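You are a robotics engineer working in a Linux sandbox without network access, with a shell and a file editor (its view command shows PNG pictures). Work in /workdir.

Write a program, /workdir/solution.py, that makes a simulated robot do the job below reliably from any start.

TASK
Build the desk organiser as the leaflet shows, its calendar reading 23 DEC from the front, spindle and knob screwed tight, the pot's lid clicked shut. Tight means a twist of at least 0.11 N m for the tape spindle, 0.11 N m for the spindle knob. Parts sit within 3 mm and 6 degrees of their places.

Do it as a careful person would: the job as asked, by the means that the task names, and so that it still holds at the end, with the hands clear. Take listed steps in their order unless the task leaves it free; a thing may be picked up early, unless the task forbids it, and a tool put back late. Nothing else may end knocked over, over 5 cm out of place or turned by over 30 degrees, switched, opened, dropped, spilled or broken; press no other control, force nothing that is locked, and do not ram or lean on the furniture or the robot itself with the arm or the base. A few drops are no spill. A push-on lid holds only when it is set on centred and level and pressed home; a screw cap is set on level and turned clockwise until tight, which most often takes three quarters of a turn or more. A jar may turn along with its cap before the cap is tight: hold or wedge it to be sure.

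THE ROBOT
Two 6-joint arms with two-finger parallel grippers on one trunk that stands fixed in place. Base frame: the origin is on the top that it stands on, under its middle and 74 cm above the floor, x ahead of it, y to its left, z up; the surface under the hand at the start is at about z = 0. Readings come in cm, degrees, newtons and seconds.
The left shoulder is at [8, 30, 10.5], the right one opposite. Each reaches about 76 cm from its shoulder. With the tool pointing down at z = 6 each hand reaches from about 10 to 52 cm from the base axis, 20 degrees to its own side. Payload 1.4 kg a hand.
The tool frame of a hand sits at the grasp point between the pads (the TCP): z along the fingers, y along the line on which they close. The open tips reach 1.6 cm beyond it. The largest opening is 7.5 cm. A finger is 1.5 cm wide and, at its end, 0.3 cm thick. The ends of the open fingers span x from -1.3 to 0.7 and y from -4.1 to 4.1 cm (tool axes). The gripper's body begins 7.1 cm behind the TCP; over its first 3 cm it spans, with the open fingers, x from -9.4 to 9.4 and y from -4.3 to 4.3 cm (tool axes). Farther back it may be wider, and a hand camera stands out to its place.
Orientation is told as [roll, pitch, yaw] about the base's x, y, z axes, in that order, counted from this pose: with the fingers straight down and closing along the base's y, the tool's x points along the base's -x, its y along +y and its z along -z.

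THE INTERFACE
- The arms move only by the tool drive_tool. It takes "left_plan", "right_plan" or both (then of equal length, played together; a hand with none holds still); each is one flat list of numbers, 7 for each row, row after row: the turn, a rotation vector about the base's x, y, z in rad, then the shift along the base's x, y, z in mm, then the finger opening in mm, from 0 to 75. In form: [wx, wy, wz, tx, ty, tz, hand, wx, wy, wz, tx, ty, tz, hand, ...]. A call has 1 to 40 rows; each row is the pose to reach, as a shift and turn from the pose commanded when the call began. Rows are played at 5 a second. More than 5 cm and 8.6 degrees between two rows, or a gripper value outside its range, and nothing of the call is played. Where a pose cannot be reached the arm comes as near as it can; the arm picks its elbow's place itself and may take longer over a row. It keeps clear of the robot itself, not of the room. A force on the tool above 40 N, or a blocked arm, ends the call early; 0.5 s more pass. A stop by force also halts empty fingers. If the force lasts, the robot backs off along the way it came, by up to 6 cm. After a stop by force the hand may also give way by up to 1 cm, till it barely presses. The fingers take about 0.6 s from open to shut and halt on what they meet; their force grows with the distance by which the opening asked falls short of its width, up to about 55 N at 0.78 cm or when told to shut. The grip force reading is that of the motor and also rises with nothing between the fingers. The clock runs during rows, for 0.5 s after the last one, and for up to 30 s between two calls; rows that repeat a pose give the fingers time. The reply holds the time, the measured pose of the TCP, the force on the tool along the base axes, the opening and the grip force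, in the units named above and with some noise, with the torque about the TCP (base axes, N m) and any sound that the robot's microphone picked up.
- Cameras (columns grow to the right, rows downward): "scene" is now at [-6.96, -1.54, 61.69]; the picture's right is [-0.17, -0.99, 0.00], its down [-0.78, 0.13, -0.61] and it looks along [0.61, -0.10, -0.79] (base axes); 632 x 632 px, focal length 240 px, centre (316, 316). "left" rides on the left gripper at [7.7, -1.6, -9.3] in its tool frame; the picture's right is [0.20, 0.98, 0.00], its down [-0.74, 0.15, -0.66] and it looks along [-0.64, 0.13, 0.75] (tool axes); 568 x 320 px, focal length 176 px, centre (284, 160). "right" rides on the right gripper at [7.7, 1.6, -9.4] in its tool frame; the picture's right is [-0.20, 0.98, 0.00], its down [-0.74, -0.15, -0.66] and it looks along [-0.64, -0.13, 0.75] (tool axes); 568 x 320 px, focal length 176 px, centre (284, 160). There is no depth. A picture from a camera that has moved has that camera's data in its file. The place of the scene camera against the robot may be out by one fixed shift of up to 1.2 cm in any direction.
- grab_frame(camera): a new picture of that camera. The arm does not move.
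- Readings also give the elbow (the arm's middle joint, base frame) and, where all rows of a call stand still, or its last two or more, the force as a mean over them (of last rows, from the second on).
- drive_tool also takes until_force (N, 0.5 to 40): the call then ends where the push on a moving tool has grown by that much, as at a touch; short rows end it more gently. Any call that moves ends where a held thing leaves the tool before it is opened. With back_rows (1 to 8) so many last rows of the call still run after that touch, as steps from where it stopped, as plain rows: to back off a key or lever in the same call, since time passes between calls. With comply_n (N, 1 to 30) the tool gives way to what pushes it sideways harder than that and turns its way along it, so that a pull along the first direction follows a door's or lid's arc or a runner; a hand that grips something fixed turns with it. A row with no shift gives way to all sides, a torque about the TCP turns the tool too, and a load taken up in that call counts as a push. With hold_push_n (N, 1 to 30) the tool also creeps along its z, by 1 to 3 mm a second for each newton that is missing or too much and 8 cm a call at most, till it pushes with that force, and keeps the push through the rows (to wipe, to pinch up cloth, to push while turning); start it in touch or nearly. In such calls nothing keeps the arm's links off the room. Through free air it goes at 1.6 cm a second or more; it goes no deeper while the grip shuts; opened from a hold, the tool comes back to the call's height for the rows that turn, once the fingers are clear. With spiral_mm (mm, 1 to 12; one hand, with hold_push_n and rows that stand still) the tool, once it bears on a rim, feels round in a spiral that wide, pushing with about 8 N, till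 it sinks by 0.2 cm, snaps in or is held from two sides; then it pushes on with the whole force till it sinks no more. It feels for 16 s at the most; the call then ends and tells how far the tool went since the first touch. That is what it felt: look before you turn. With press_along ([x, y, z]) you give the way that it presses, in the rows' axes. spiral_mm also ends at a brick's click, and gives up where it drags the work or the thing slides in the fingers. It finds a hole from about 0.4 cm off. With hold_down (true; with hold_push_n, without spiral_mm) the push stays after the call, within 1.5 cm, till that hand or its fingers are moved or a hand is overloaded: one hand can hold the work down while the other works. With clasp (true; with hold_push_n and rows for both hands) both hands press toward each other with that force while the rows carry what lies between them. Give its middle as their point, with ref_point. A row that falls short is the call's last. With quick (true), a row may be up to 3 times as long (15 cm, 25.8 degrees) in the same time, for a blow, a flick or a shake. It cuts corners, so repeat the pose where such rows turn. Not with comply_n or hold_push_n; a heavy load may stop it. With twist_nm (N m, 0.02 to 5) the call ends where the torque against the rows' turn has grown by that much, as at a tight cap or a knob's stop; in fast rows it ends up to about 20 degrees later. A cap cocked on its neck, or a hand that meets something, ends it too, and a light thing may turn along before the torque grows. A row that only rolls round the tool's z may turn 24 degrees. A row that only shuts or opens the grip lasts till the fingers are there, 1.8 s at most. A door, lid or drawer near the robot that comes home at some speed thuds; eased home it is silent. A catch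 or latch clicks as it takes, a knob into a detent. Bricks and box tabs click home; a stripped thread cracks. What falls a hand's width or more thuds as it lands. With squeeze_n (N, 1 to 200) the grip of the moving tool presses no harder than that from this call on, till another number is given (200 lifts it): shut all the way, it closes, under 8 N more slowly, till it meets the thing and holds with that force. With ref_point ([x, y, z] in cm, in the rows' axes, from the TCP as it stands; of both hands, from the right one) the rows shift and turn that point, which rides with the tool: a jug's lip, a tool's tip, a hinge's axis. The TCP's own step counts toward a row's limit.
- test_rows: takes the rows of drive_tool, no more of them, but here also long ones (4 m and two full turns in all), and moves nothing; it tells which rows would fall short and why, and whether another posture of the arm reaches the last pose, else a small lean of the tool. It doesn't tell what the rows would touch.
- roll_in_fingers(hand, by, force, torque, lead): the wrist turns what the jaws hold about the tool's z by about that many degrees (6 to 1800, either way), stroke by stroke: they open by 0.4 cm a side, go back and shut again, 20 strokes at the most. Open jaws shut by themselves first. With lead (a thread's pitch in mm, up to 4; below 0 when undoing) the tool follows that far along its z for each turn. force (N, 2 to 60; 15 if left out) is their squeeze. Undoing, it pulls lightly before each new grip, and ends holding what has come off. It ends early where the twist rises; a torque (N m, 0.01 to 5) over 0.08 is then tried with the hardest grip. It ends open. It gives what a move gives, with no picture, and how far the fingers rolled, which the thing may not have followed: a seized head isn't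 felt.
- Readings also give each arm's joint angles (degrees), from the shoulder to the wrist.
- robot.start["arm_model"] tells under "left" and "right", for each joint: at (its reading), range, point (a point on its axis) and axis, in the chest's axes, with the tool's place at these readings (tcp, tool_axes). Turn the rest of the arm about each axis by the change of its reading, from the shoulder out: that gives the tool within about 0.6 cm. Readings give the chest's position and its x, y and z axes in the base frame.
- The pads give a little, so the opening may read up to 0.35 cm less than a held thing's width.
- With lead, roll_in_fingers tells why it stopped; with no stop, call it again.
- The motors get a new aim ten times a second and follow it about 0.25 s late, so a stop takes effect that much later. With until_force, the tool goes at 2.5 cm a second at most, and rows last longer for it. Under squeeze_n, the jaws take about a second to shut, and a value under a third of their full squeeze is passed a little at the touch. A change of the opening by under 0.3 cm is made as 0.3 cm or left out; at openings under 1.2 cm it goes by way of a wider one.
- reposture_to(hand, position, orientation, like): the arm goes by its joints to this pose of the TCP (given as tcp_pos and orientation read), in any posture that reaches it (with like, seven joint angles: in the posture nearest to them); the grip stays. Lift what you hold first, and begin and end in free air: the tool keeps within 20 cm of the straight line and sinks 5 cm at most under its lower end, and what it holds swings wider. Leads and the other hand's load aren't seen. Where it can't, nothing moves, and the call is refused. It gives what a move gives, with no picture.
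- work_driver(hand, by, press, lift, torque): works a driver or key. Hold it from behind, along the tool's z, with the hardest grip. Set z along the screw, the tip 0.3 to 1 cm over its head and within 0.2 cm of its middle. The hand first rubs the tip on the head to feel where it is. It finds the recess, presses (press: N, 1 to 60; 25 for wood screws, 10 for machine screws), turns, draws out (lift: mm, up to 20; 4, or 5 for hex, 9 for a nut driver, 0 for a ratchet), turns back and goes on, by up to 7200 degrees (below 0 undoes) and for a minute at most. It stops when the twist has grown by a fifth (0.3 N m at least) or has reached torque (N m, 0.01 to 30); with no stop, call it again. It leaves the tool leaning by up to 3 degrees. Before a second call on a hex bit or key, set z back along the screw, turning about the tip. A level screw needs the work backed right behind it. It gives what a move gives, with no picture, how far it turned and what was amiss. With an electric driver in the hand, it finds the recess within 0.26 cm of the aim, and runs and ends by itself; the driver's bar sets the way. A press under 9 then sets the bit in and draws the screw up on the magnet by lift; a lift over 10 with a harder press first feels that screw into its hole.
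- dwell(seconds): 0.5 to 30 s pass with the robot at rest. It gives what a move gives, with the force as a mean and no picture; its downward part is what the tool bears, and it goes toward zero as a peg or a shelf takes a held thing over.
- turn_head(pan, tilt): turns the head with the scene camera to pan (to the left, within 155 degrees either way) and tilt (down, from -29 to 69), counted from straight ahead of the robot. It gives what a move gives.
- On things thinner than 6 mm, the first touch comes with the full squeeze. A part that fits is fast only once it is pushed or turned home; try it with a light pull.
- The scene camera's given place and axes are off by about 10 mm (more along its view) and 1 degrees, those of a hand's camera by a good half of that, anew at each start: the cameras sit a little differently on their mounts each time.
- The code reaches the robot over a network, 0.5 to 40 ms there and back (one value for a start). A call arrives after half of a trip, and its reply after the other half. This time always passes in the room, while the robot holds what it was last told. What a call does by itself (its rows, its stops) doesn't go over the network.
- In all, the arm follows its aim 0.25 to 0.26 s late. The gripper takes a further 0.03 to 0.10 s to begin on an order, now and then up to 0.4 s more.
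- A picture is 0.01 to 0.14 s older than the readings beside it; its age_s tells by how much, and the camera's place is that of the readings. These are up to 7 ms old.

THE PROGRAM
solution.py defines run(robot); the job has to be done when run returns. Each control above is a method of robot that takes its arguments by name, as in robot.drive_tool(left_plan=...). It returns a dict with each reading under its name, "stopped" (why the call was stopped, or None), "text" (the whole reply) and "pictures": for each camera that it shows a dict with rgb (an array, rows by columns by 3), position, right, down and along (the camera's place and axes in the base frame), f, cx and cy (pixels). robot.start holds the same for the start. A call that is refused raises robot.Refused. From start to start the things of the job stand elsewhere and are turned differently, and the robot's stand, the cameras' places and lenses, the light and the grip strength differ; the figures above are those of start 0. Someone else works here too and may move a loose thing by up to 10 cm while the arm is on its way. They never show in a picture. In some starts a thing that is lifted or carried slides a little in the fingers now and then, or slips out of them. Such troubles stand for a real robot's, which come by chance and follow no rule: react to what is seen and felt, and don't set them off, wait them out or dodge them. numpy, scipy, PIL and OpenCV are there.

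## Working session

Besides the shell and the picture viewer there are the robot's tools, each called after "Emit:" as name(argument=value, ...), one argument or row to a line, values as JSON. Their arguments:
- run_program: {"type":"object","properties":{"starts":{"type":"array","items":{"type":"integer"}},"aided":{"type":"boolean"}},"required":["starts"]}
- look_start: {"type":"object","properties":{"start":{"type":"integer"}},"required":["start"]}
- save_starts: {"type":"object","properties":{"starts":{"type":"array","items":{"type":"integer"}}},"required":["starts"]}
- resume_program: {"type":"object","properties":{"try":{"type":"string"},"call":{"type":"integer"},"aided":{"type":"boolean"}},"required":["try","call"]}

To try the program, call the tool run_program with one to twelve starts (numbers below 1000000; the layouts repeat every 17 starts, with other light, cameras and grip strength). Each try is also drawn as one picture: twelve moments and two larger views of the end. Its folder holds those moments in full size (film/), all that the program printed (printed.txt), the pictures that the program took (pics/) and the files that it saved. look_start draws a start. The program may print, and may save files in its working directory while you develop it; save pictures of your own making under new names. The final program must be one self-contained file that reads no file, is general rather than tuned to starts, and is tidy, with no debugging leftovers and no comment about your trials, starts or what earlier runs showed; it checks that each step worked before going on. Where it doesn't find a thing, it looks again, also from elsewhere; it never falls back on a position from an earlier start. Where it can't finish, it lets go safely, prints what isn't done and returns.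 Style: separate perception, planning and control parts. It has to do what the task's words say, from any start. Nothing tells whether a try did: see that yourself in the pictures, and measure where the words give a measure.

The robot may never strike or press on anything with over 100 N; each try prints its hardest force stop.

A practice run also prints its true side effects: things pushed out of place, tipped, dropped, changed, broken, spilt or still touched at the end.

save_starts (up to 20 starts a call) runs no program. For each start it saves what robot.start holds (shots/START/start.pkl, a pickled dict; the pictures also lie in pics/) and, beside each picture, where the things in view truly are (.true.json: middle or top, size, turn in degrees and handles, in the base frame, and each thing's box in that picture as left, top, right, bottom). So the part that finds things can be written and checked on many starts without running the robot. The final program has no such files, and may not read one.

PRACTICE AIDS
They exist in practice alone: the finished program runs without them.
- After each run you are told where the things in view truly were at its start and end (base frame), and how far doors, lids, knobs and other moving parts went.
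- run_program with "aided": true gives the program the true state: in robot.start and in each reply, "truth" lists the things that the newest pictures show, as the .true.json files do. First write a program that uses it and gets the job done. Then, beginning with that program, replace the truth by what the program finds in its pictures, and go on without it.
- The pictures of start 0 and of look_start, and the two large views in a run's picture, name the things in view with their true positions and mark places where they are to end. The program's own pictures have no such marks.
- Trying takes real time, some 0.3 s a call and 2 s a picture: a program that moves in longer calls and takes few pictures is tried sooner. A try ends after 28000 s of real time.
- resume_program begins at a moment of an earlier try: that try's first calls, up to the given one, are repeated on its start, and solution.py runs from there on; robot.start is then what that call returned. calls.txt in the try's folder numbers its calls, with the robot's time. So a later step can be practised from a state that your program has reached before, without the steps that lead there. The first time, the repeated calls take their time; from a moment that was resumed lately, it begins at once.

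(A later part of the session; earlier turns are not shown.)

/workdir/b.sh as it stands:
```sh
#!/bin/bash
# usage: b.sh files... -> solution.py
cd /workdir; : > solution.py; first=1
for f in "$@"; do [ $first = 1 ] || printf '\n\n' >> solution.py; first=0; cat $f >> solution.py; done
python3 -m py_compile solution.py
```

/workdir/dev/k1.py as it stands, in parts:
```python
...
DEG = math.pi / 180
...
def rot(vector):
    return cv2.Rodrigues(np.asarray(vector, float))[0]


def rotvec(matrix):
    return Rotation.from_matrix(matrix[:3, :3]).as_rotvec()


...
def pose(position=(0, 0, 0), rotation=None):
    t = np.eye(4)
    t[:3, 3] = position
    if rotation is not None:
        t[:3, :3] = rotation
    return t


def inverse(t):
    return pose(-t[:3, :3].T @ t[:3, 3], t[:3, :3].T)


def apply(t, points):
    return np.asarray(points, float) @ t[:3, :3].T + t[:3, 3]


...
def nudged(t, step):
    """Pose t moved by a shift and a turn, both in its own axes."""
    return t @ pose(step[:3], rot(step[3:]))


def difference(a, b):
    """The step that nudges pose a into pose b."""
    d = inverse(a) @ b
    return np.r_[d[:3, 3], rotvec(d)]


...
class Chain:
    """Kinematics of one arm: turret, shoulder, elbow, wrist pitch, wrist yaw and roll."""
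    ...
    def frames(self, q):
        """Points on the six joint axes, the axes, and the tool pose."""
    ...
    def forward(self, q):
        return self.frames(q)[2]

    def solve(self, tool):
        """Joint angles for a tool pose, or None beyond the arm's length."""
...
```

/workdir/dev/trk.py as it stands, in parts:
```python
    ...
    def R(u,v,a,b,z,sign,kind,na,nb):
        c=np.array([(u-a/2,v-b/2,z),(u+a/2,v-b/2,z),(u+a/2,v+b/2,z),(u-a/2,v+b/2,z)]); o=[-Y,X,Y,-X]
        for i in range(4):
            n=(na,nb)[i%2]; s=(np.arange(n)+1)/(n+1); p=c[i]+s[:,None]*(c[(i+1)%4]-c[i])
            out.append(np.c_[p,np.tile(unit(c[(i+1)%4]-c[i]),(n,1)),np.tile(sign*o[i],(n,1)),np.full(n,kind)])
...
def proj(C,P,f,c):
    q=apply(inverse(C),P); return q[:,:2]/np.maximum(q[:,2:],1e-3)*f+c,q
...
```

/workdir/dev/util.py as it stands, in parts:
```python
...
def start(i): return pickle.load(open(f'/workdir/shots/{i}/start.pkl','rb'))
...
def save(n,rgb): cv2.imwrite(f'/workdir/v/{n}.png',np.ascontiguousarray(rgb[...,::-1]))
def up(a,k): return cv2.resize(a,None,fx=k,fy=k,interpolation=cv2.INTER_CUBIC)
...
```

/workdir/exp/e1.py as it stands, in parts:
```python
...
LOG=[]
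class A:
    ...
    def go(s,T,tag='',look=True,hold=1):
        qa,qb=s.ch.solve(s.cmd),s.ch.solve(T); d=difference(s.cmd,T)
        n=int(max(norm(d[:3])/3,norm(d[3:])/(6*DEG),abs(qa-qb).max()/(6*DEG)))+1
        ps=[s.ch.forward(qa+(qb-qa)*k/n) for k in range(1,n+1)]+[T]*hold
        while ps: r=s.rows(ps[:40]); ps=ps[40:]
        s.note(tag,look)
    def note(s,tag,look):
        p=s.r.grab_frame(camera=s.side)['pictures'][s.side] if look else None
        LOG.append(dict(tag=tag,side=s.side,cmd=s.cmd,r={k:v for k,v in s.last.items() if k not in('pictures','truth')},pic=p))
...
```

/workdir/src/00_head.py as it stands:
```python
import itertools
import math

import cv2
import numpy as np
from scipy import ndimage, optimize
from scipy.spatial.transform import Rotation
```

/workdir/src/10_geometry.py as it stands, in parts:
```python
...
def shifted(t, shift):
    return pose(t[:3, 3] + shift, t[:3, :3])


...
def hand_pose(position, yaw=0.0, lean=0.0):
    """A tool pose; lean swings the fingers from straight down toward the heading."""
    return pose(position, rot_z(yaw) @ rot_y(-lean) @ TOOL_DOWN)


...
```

```bash
cd /workdir/dev; export OMP_NUM_THREADS=1 OPENBLAS_NUM_THREADS=1 GAM=1.5; cat > c4.py <<'E'
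from trk import *
D=pickle.load(open('c3.pkl','rb'))
def grav(ch,q):
    P,A,T=ch.frames(q)
    ms=[(1.5,(P[1]+P[2])/2,2),(1.0,(P[2]+P[3])/2,3),(.4,(P[3]+P[4])/2,4),(.4,P[4],5),(.7,apply(T,[-3.5,0,-8]),6)]
    t=np.zeros(6)
    for m,c,n in ms:
        for j in range(n): t[j]+=A[j]@np.cross(c-P[j],[0,0,-m*9.8])/100
    return t
for s in('right','left'):
    ch=Chain([6,30 if s=='left' else -30]); ds=[d for d in D if d['side']==s and d['tag']=='cal' and d['inl']>.8]
    M=inverse(ds[0]['T'])@ds[0]['N']
    for d in ds:
        d['q']=ch.solve(d['N']@inverse(M)); d['g']=grav(ch,d['q']); d['e']=np.tanh((ch.solve(d['cmd'])-d['q'])/(.1*DEG))
    def pred(x,d):
        q=d['q']+x[:6]*DEG+x[6:12]*DEG*d['g']-x[24:30]*DEG*d['e']+x[30:36]*DEG*(d['q']-[0,.3,1.7,1.2,0,0])
        W=pose(x[18:21],rot(x[21:24]*DEG))
        F=pose(ch.foot)
        return nudged(F@W@inverse(F)@ch.forward(q),np.r_[x[36:39],x[39:42]*DEG])@pose(x[12:15])@M@pose((0,0,0),rot(x[15:18]*DEG))
    for name,pr in dict(off=[3]*6+[1e-4]*6+[.5]*3+[1]*3+[.1]*3+[.3]*3+[1e-4]*18,grav=[3]*6+[1]*6+[.5]*3+[1]*3+[.1]*3+[.3]*3+[1e-4]*18,bl=[3]*6+[1]*6+[.5]*3+[1]*3+[.1]*3+[.3]*3+[.3]*6+[1e-4]*12,all=[3]*6+[1]*6+[.5]*3+[1]*3+[1]*3+[.3]*3+[.3]*6+[1]*6+[1e-4]*6).items():
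        def res(x):
            o=[]
            for d in ds:
                r=difference(d['C'],pred(x,d)); S=np.linalg.inv(d['H'])*.3**2*4+np.diag([.04]*3+[.1*DEG]*3)**2
                o.append(np.linalg.solve(np.linalg.cholesky(S),r))
            return np.r_[np.concatenate(o),x/np.array(pr)]
        x=optimize.least_squares(res,np.zeros(42),x_scale=pr,loss='soft_l1',f_scale=2).x
        e=np.array([np.r_[((d['C']@inverse(M))[:3,3]-(pred(x,d)@inverse(M))[:3,3])*10,rotvec(d['C'][:3,:3]@pred(x,d)[:3,:3].T)/DEG] for d in ds])
        print(s,name,len(ds),'rms',np.sqrt((e**2).mean(0)),'med',np.median(abs(e),0))
        print('  off',x[:6],'grav',x[6:12],'\n  mount',x[12:18],'foot',x[18:24],'\n  bl',x[24:30],'gain',x[30:36])
    print('g mean/std',np.mean([d['g'] for d in ds],0),np.std([d['g'] for d in ds],0))
E
python3 c4.py
```

```text
right off 35 rms [0.541 0.528 0.479 0.171 0.173 0.149] med [0.416 0.463 0.369 0.126 0.102 0.136]
  off [-0.211  0.804  0.22  -2.267  0.959 -1.014] grav [0. 0. 0. 0. 0. 0.] 
  mount [-0.419 -0.622 -0.599  0.224 -0.37   0.075] foot [-0.703  0.359 -0.313  0.01  -1.072 -0.002] 
  bl [ 0. -0. -0.  0. -0. -0.] gain [-0.  0. -0. -0. -0.  0.]
right grav 35 rms [0.466 0.414 0.287 0.089 0.125 0.144] med [0.27  0.258 0.229 0.041 0.1   0.139]
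  off [-0.207  0.428  0.052 -2.079  1.039 -1.016] grav [-0.     0.065  0.028  0.764  1.577  0.107] 
  mount [-0.386 -0.616 -0.246  0.198 -0.369  0.075] foot [-0.64   0.443 -0.055  0.164 -1.178 -0.001] 
  bl [ 0.  0. -0. -0. -0. -0.] gain [-0.  0.  0.  0. -0.  0.]
right bl 35 rms [0.452 0.432 0.243 0.088 0.123 0.131] med [0.294 0.265 0.155 0.04  0.099 0.121]
  off [-0.224  0.492  0.15  -2.079  1.018 -1.01 ] grav [-0.     0.062  0.004  0.819  1.582  0.113] 
  mount [-0.379 -0.616 -0.24   0.184 -0.351  0.092] foot [-0.641  0.431 -0.051  0.157 -1.206 -0.001] 
  bl [ 0.069  0.002 -0.022 -0.019  0.031  0.011] gain [-0.  0.  0.  0. -0.  0.]
right all 35 rms [0.433 0.417 0.245 0.088 0.112 0.107] med [0.266 0.284 0.16  0.044 0.082 0.094]
  off [-0.109  0.9   -0.478 -1.993  1.056 -1.023] grav [0.    0.036 0.077 0.795 0.406 0.01 ] 
  mount [-0.394 -0.612 -0.245  0.141 -0.331  0.102] foot [-0.731  0.405 -0.086  0.194 -1.223 -0.   ] 
  bl [ 0.054 -0.    -0.021 -0.002  0.021  0.031] gain [-0.252  0.121  0.056  0.219 -0.725  0.029]
g mean/std [ 0.     5.698  4.942  0.022 -0.001 -0.001] [0.    1.74  0.213 0.202 0.071 0.006]
left off 36 rms [0.822 0.739 0.317 0.133 0.103 0.148] med [0.709 0.569 0.171 0.077 0.075 0.139]
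  off [-0.573  0.459 -0.087  2.688 -1.077  1.556] grav [-0.  0.  0.  0.  0.  0.] 
  mount [ 1.338 -0.005 -0.213 -0.382 -0.029  0.084] foot [ 1.287  0.034 -0.315  0.625 -0.294 -0.006] 
  bl [ 0.  0. -0.  0.  0.  0.] gain [-0.  0. -0. -0. -0. -0.]
left grav 36 rms [0.789 0.709 0.27  0.085 0.073 0.147] med [0.712 0.562 0.139 0.054 0.044 0.139]
  off [-0.593  0.009 -0.529  2.787 -1.067  1.544] grav [-0.     0.033  0.091  0.589  1.071  0.437] 
  mount [ 1.361 -0.003  0.074 -0.429 -0.015  0.093] foot [ 1.344 -0.046 -0.188  0.537 -0.332 -0.006] 
  bl [ 0.  0. -0.  0.  0.  0.] gain [-0. -0. -0.  0. -0. -0.]
left bl 36 rms [0.532 0.544 0.265 0.077 0.089 0.114] med [0.455 0.339 0.151 0.06  0.031 0.077]
  off [-0.542  0.123 -0.243  2.681 -1.046  1.639] grav [-0.     0.028  0.039  0.55   1.097  0.385] 
  mount [ 1.375 -0.008 -0.019 -0.435 -0.036  0.092] foot [ 1.277 -0.061 -0.201  0.579 -0.341 -0.006] 
  bl [0.132 0.012 0.005 0.021 0.071 0.067] gain [-0. -0. -0.  0. -0. -0.]
left all 36 rms [0.496 0.44  0.262 0.072 0.083 0.098] med [0.255 0.296 0.143 0.04  0.036 0.056]
  off [-1.259  0.065 -0.322  2.809 -0.953  1.546] grav [0.    0.077 0.019 0.598 0.976 0.061] 
  mount [ 1.349 -0.009 -0.118 -0.432 -0.022  0.094] foot [ 1.389 -0.005 -0.357  0.419 -0.561 -0.012] 
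  bl [ 0.128  0.008 -0.003  0.015  0.074  0.027] gain [-0.631 -0.259  0.127  0.196  0.045 -0.057]
g mean/std [ 0.     9.763  5.084  0.2    0.003 -0.   ] [0.    1.017 0.153 0.158 0.058 0.005]
```

```bash
cd /workdir/dev; cat > c5.py <<'E'
from trk import *
D=pickle.load(open('c3.pkl','rb'))
mo=dict(right=[-0.379,-0.616,-0.24,0.184,-0.351,0.092],left=[1.375,-0.008,-0.019,-0.435,-0.036,0.092]); M={}
for s in mo:
    m=np.mean([inverse(d['T'])@d['N'] for d in D if d['side']==s],0); M[s]=pose(mo[s][:3])@m@pose((0,0,0),rot(np.array(mo[s][3:])*DEG)); print(s,M[s][:3,3])
def tri(name,s,sg,obs):
    def res(P):
        o=[]
        for g,(x,y) in obs:
            x-=902*(s=='left'); y%=484
            uv=proj(M[s],(P+[0,sg*g/2,0])[None],175.5,np.array([283.5,159.5]))[0][0]; o+=list(uv-[(x+.5)/2.2-.5+80,(y+.5)/2.2-.5+100])
        return o
    r=optimize.least_squares(res,np.zeros(3)); print(name,s,sg,r.x,np.abs(r.fun).max().round(2))
tri('tip','right',1,[(7.47,(584,46)),(2.98,(514,543)),(0,(466,1036))])
tri('tip','right',-1,[(7.47,(354,89)),(2.98,(416,562)),(0,(462,1036))])
tri('tip','left',-1,[(7.47,(1237,92)),(2.98,(1302,588)),(0,(1345,1079))])
tri('tip','left',1,[(7.47,(1449,128)),(2.98,(1391,602)),(0,(1349,1079))])
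tri('osh','right',1,[(7.47,(853,250)),(2.98,(704,749))])
tri('osh','left',-1,[(7.47,(1023,306)),(2.98,(1147,800))])
tri('ish','right',1,[(7.47,(722,264)),(2.98,(583,760))])
tri('ish','left',-1,[(7.47,(1136,317)),(2.98,(1252,810))])
tri('knee','right',1,[(7.47,(822,212)),(2.98,(687,712)),(0,(594,1204))])
tri('knee','left',-1,[(7.47,(1045,272)),(2.98,(1157,769)),(0,(1238,1262))])
tri('knee','right',-1,[(7.47,(210,267)),(2.98,(298,742)),(0,(367,1221))])
tri('conc','right',1,[(7.47,(632,92)),(2.98,(546,591)),(0,(488,1085))])
tri('pad','right',1,[(7.47,(693,228)),(2.98,(568,725)),(0,(485,1218))])
tri('pad','right',-1,[(7.47,(281,273)),(2.98,(382,746)),(0,(459,1222))])
tri('obase','right',-1,[(7.47,(165,353)),(2.98,(269,834)),(0,(350,1309))])
tri('obase','left',1,[(7.47,(1613,390)),(2.98,(1523,872)),(0,(1452,1352))])
tri('obase2','right',-1,[(7.47,(180,326)),(2.98,(280,802)),(0,(356,1278))])
tri('ibase','right',-1,[(7.47,(260,318)),(2.98,(369,792)),(0,(452,1266))])
tri('slide','right',-1,[(7.47,(298,381)),(2.98,(425,858)),(0,(523,1333))])
tri('slide2','right',-1,[(7.47,(468,377)),(2.98,(606,846)),(0,(720,1319))])
E
python3 c5.py; cd ..; cat > exp/e2.py <<'E'
def run(robot):
    L=A(robot,'left'); R=A(robot,'right'); rng=np.random.default_rng(0)
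    def both(tag):
        R.note(tag,True); L.note(tag,True); LOG[-1]['scene']=robot.grab_frame(camera='scene')['pictures']['scene']
    try:
        L.go(hand_pose([38,30,16],0,10*DEG),'up',False)
        R.go(shifted(R.cmd,[0,0,4]),'up',False)
        R.go(hand_pose([28,-22,16],10*DEG,5*DEG),'up',False)
        L.go(hand_pose([27,8,16],-60*DEG,30*DEG),'up',False)
        L.go(hand_pose([27,3,12],-90*DEG,45*DEG),'up',False)
        for yaw,g in((0,75),(0,0),(45,75),(90,75),(90,0),(-90,75),(-90,20)):
            R.g=g; R.go(hand_pose([29,-17,8],yaw*DEG),'up',False,hold=3); both('g')
        R.g=75
        R.go(hand_pose([28,-22,16],10*DEG,5*DEG),'up',False)
        for p,yaw,lean in(([24,-27,6],0,10),([24,-27,6],-60,20),([30,-45,13],0,0),([30,-52,13],-30,0),([31,-52,11],-90,-10),([30,-60,12],-40,0)):
            R.go(hand_pose(p,yaw*DEG,lean*DEG),'parts',True)
            if p[2]<10 and yaw: R.go(hand_pose([26,-30,15],0,5*DEG),'up',False)
    finally:
        pickle.dump(LOG,open('log.pkl','wb'))
E
sed -n '1,/^def run/p' exp/e1.py | head -n -1 > exp/common1.py; ./b.sh src/00_head.py src/10_geometry.py exp/common1.py exp/e2.py
```

```text
right [ 7.376  1.016 -9.611]
left [ 9.145 -1.549 -9.405]
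tip right 1 [0.745 0.171 1.262] 0.64
tip right -1 [ 0.726 -0.011  1.238] 0.58
tip left -1 [ 0.819 -0.017  1.255] 0.44
tip left 1 [0.807 0.152 1.254] 0.37
osh right 1 [ 0.623  2.506 -6.127] 0.1
osh left -1 [ 0.683 -2.418 -6.108] 0.04
ish right 1 [ 0.713  0.498 -6.176] 0.37
ish left -1 [ 0.707 -0.361 -6.146] 0.11
knee right 1 [ 0.848  2.395 -5.513] 1.83
knee left -1 [ 0.874 -2.315 -5.551] 2.08
knee right -1 [ 0.585 -2.255 -5.066] 1.21
conc right 1 [ 0.759  0.695 -1.419] 0.7
pad right 1 [ 0.781  0.352 -5.494] 1.07
pad right -1 [ 0.825 -0.204 -5.527] 0.93
obase right -1 [ 0.609 -2.241 -6.88 ] 1.37
obase left 1 [ 0.593  2.406 -6.877] 1.39
obase2 right -1 [ 0.63  -2.216 -6.35 ] 0.85
ibase right -1 [ 0.788 -0.346 -6.393] 0.91
slide right -1 [ 0.684  0.741 -7.487] 1.1
slide2 right -1 [ 0.542  3.572 -7.473] 2.44
```

Emit:
run_program(
  starts=[0],
)

```text
start 0: the program ran to its end; ended at 52 s after 47 calls; force stops 0; side effects: none; picture: runs/004_start0/film.png
truly, at the start (base frame, cm): organiser base middle [28.4, -18.3, 1.5], turned -89.0 degrees; letter divider middle [34.8, 32.1, 2.9], turned -94.0 degrees; letter divider middle [23.7, 33.0, 3.7], turned -94.0 degrees; letter divider middle [40.4, 31.7, 4.4], turned -94.0 degrees; letter divider middle [29.2, 32.5, 5.2], turned -94.0 degrees; pencil cup middle [39.3, -48.5, 5.3], turned 90.0 degrees; pencil cup middle [42.1, -60.5, 4.6], turned 132.0 degrees; pencil cup middle [39.3, -40.5, 3.8], turned 90.0 degrees; date cube middle [40.3, -12.2, 1.8], turned -155.0 degrees; date cube middle [30.5, 19.4, 3.4], turned -4.0 degrees; month bar middle [23.1, 20.0, 3.1], turned -94.0 degrees; clip pot middle [31.5, -39.2, 2.4], turned 90.0 degrees; tape roll middle [20.5, -54.0, 1.6],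 turned -178.0 degrees; tape roll middle [21.1, -43.1, 1.6], turned 99.0 degrees; tape roll middle [29.9, -65.0, 0.8], turned -1.0 degrees; clip pot lid middle [31.5, -45.4, 2.1], turned 90.0 degrees
truly, at the end (base frame, cm): organiser base middle [28.4, -18.3, 1.5], turned -89.0 degrees; letter divider middle [34.8, 32.1, 2.9], turned -94.0 degrees; letter divider middle [23.7, 33.0, 3.7], turned -94.0 degrees; letter divider middle [40.4, 31.7, 4.4], turned -94.0 degrees; letter divider middle [29.2, 32.5, 5.2], turned -94.0 degrees; pencil cup middle [39.3, -48.5, 5.3], turned 90.0 degrees; pencil cup middle [42.1, -60.5, 4.6], turned 132.0 degrees; pencil cup middle [39.3, -40.5, 3.8], turned 90.0 degrees; date cube middle [40.3, -12.2, 1.8], turned -155.0 degrees; date cube middle [30.5, 19.4, 3.4], turned -4.0 degrees; month bar middle [23.1, 20.0, 3.1], turned -94.0 degrees; clip pot middle [31.5, -39.2, 2.4], turned 90.0 degrees; tape roll middle [20.5, -54.0, 1.6], turned -178.0 degrees; tape roll middle [21.1, -43.1, 1.6], turned 99.0 degrees; tape roll middle [29.9, -65.0, 0.8], turned -1.0 degrees; clip pot lid middle [31.5, -45.4, 2.1], turned 90.0 degrees
```

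```bash
cd /workdir/dev; python3 - <<'E'
from util import *
log=pickle.load(open('../runs/004_start0/log.pkl','rb'))
g=lambda x:(255*(x/255.)**.7).astype('u1')
ims=[g(up(e['pic']['rgb'][::-1,::-1][:230,150:430],2)) for e in log if e['tag']=='g' and e['side']=='left']
ims=[ims[i] for i in (0,1,3,4,5,6)]
save('a',np.vstack([np.hstack(ims[:3]),np.hstack(ims[3:])]))
ims=[g(up(e['pic']['rgb'][::-1,::-1][60:],1.6)) for e in log if e['tag']=='parts']
save('b',np.vstack([np.hstack(ims[i:i+2]) for i in (0,2,4)]))
E
```

```text
(no output)
```

View /workdir/v/a.png

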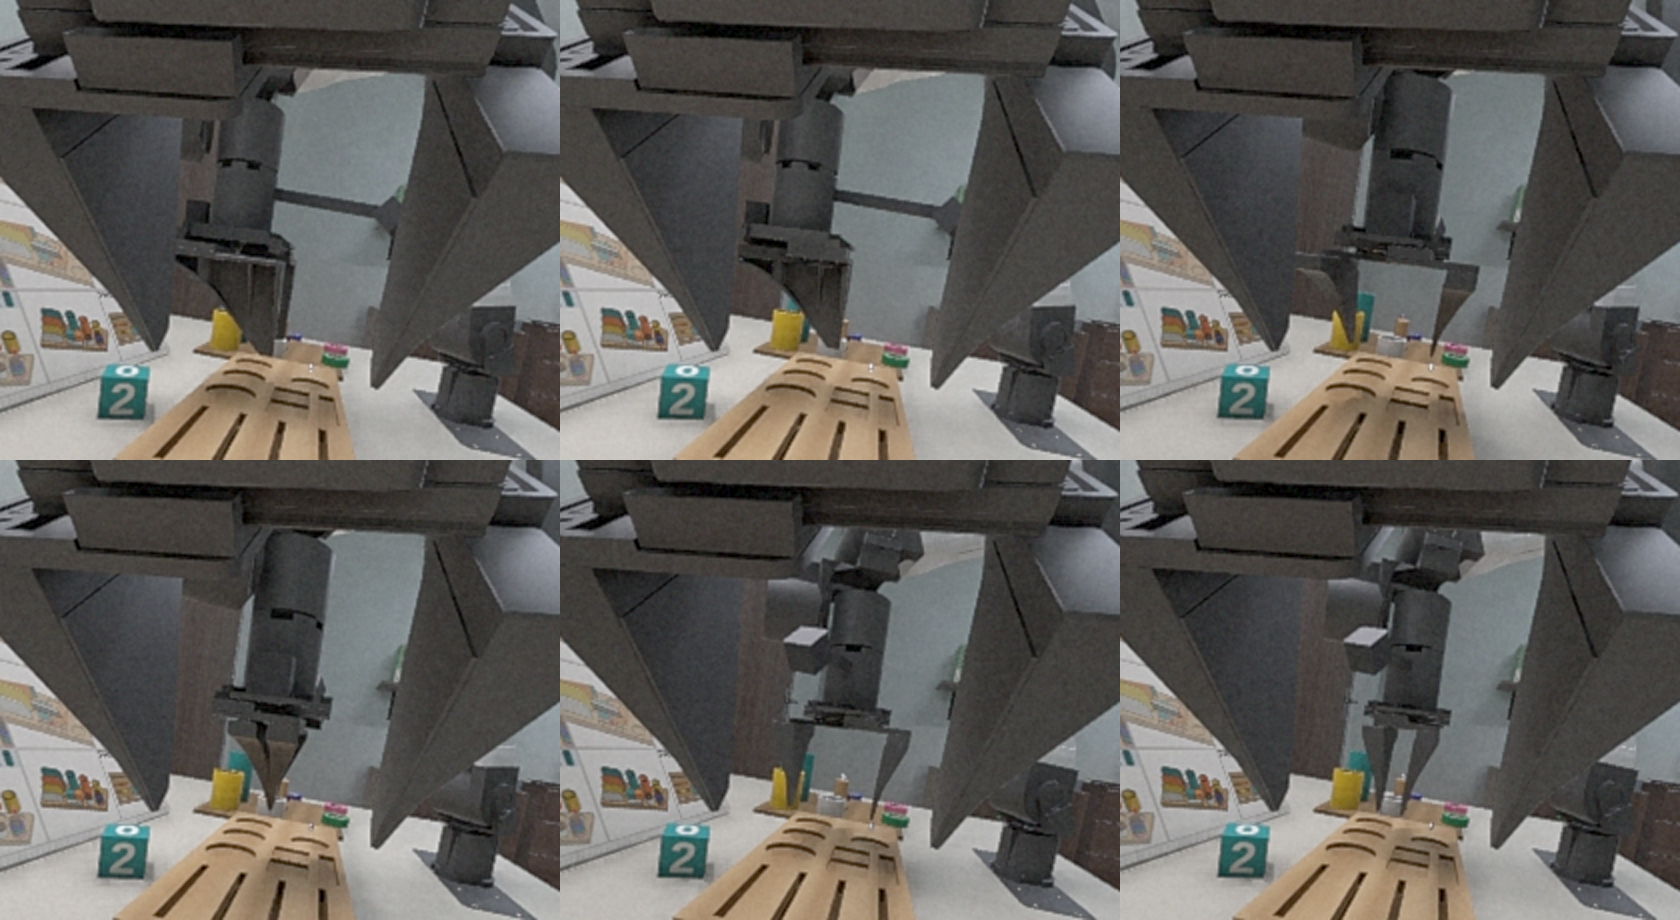

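View /workdir/v/b.png

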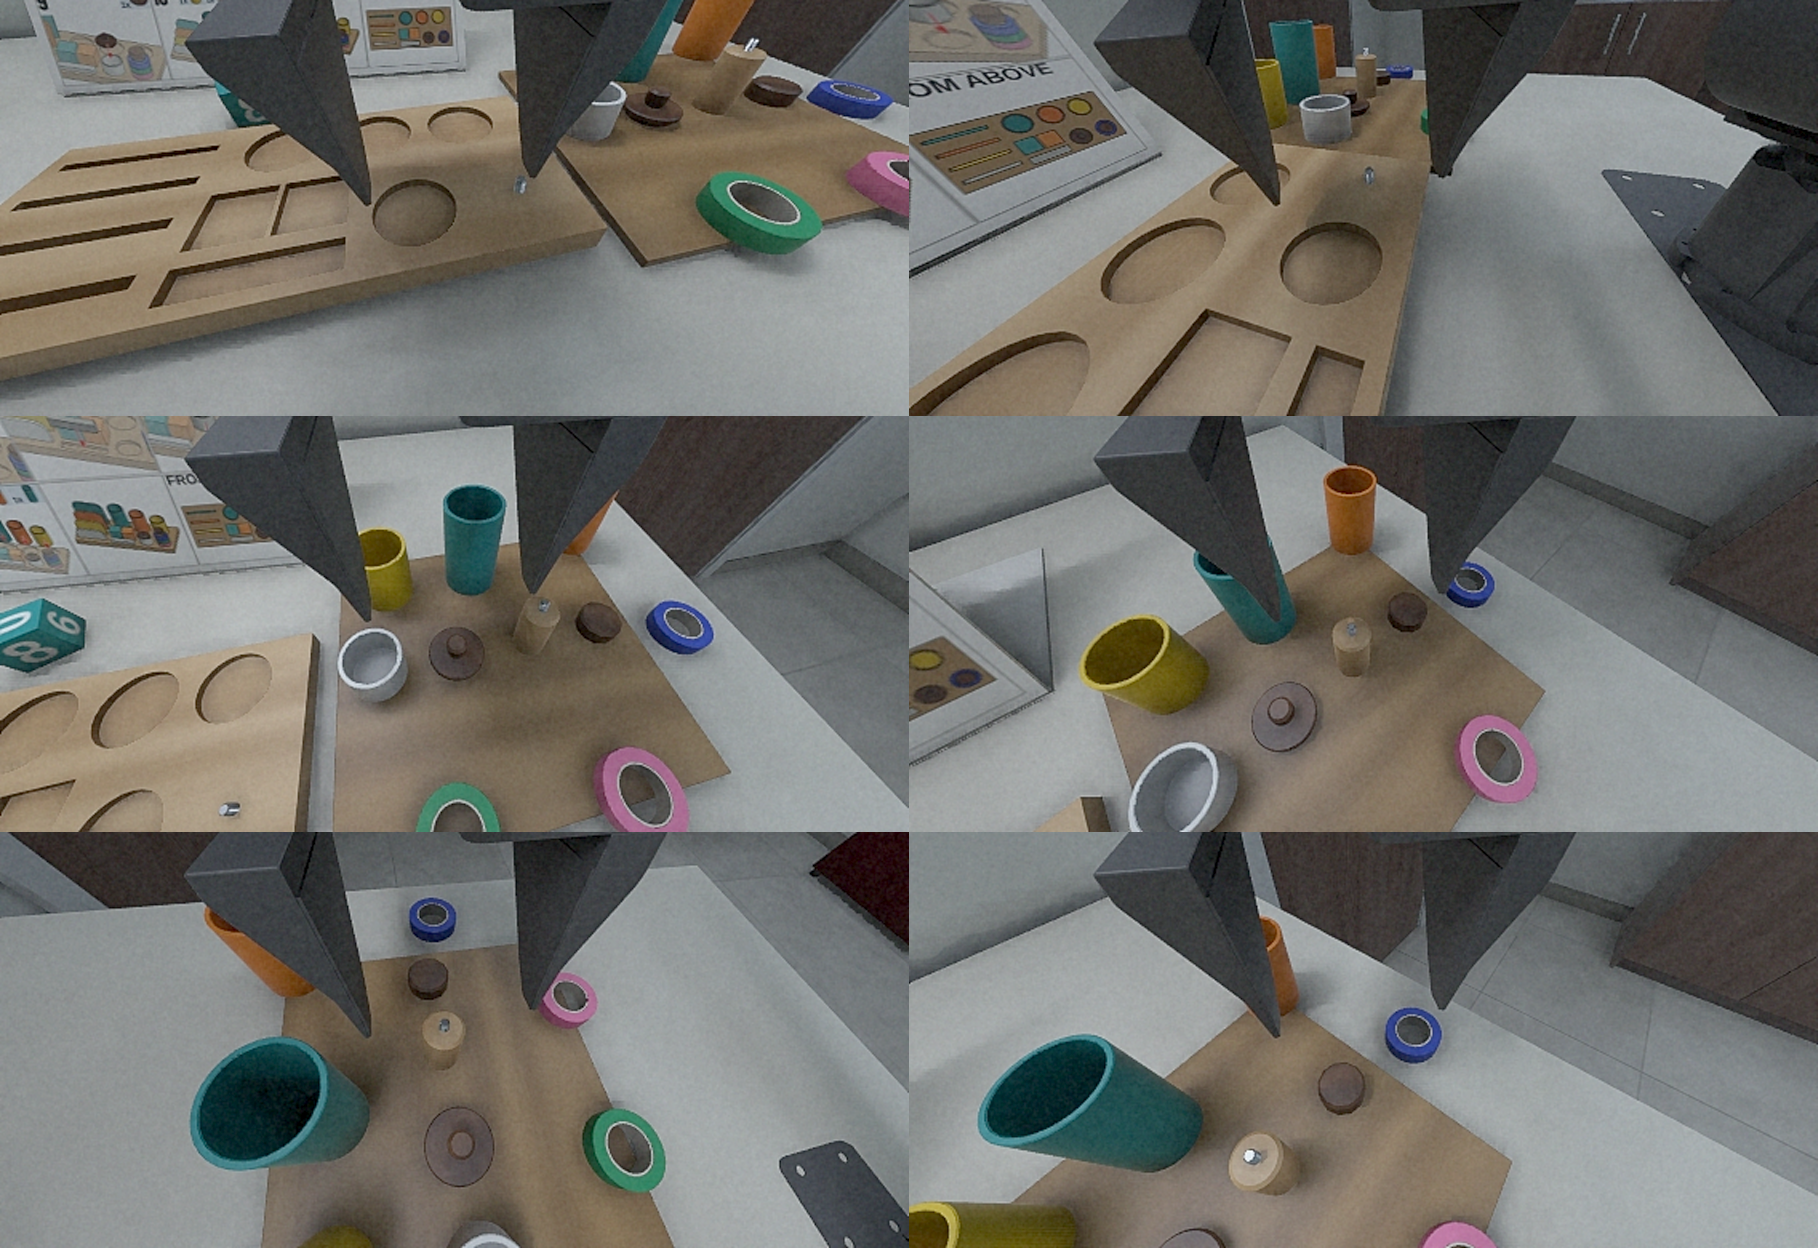

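```bash
cd /workdir
cd dev; python3 - <<'E'
from util import *
import colorsys
log=pickle.load(open('../runs/004_start0/log.pkl','rb'))
ps=[e['pic']['rgb'][::-1,::-1][60:] for e in log if e['tag']=='parts']
pts={2:dict(table=(800,640),table2=(100,670),teal=(475,560),teal_in=(475,505),yel=(390,590),yel_in=(385,548),pot=(375,692),pot_in=(372,662),lid=(440,660),knob=(598,615),knobside=(600,637),sp_top=(532,606),sp_side=(532,638),tray=(520,720),tray2=(370,760),blue=(665,635),pink=(612,760),green=(480,800),base=(150,770),cube=(45,620),finger=(320,520))}
a=ps[2].astype(float); w=None
for n,(x,y) in pts[2].items():
    c=a[int((y-416)/1.6)-1:int((y-416)/1.6)+2,int(x/1.6)-1:int(x/1.6)+2].mean((0,1))
    if n=='table2': w=c
    print(n,c.round(),np.round(colorsys.rgb_to_hsv(*(c/(w if w is not None else c))),2)*[360,1,1])
for i in range(17):
    s=start(i); o=[]
    for c in('scene','left','right'):
        a=s['pictures'][c]['rgb'].reshape(-1,3).astype(float); v=a.max(1); sat=1-a.min(1)/(v+1); m=(sat<.25)&(v>np.percentile(v,80)); o.append(np.median(a[m],0))
    print(i,*o)
E
```

```text
table [72. 77. 79.] [0. 0. 1.]
table2 [133. 136. 136.] [0. 0. 1.]
teal [11. 52. 55.] [183.6    0.79   0.4 ]
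teal_in [ 2. 20. 23.] [1.872e+02 9.200e-01 1.700e-01]
yel [82. 69.  7.] [50.4   0.92  0.62]
yel_in [45. 32.  0.] [43.2   1.    0.34]
pot [81. 83. 83.] [219.6    0.     0.61]
pot_in [82. 89. 95.] [2.124e+02 1.100e-01 7.000e-01]
lid [45. 40. 41.] [3.456e+02 1.400e-01 3.400e-01]
knob [46. 35. 29.] [18.    0.37  0.35]
knobside [25. 17. 11.] [25.2   0.57  0.19]
sp_top [76. 64. 49.] [32.4   0.37  0.57]
sp_side [60. 48. 30.] [36.    0.52  0.45]
tray [67. 55. 42.] [28.8   0.39  0.5 ]
tray2 [109.  93.  79.] [25.2   0.29  0.82]
blue [11. 22. 69.] [230.4    0.83   0.51]
pink [134.  69. 107.] [327.6    0.49   1.01]
green [33. 97. 69.] [154.8    0.66   0.72]
base [130. 109.  82.] [32.4   0.38  0.98]
cube [24. 69. 71.] [180.     0.65   0.52]
finger [26. 28. 30.] [2.088e+02 1.400e-01 2.200e-01]
0 [168. 170. 169.] [173. 170. 167.] [135. 141. 142.]
1 [188. 189. 185.] [194. 189. 181.] [226. 235. 231.]
2 [212. 212. 198.] [235. 232. 217.] [208. 207. 199.]
3 [170. 174. 164.] [223. 223. 208.] [211. 211. 197.]
4 [210. 208. 197.] [216. 215. 206.] [254. 249. 228.]
5 [187. 190. 185.] [215. 233. 239.] [189. 189. 182.]
6 [180. 176. 165.] [190. 174. 156.] [203. 194. 176.]
7 [170. 173. 168.] [175. 175. 166.] [231. 229. 220.]
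8 [160. 156. 154.] [155. 161. 162.] [190. 178. 167.]
9 [154. 159. 163.] [167. 172. 171.] [176. 176. 174.]
10 [222. 212. 192.] [208. 201. 177.] [226. 221. 203.]
11 [164. 178. 177.] [179. 181. 172.] [215. 212. 196.]
12 [207. 211. 207.] [223. 220. 210.] [250. 252. 251.]
13 [174. 182. 179.] [154. 153. 145.] [203. 200. 190.]
14 [201. 201. 199.] [231. 237. 234.] [246. 253. 254.]
15 [175. 169. 154.] [226. 218. 205.] [237. 235. 227.]
16 [165. 161. 158.] [173. 173. 170.] [171. 174. 176.]
```

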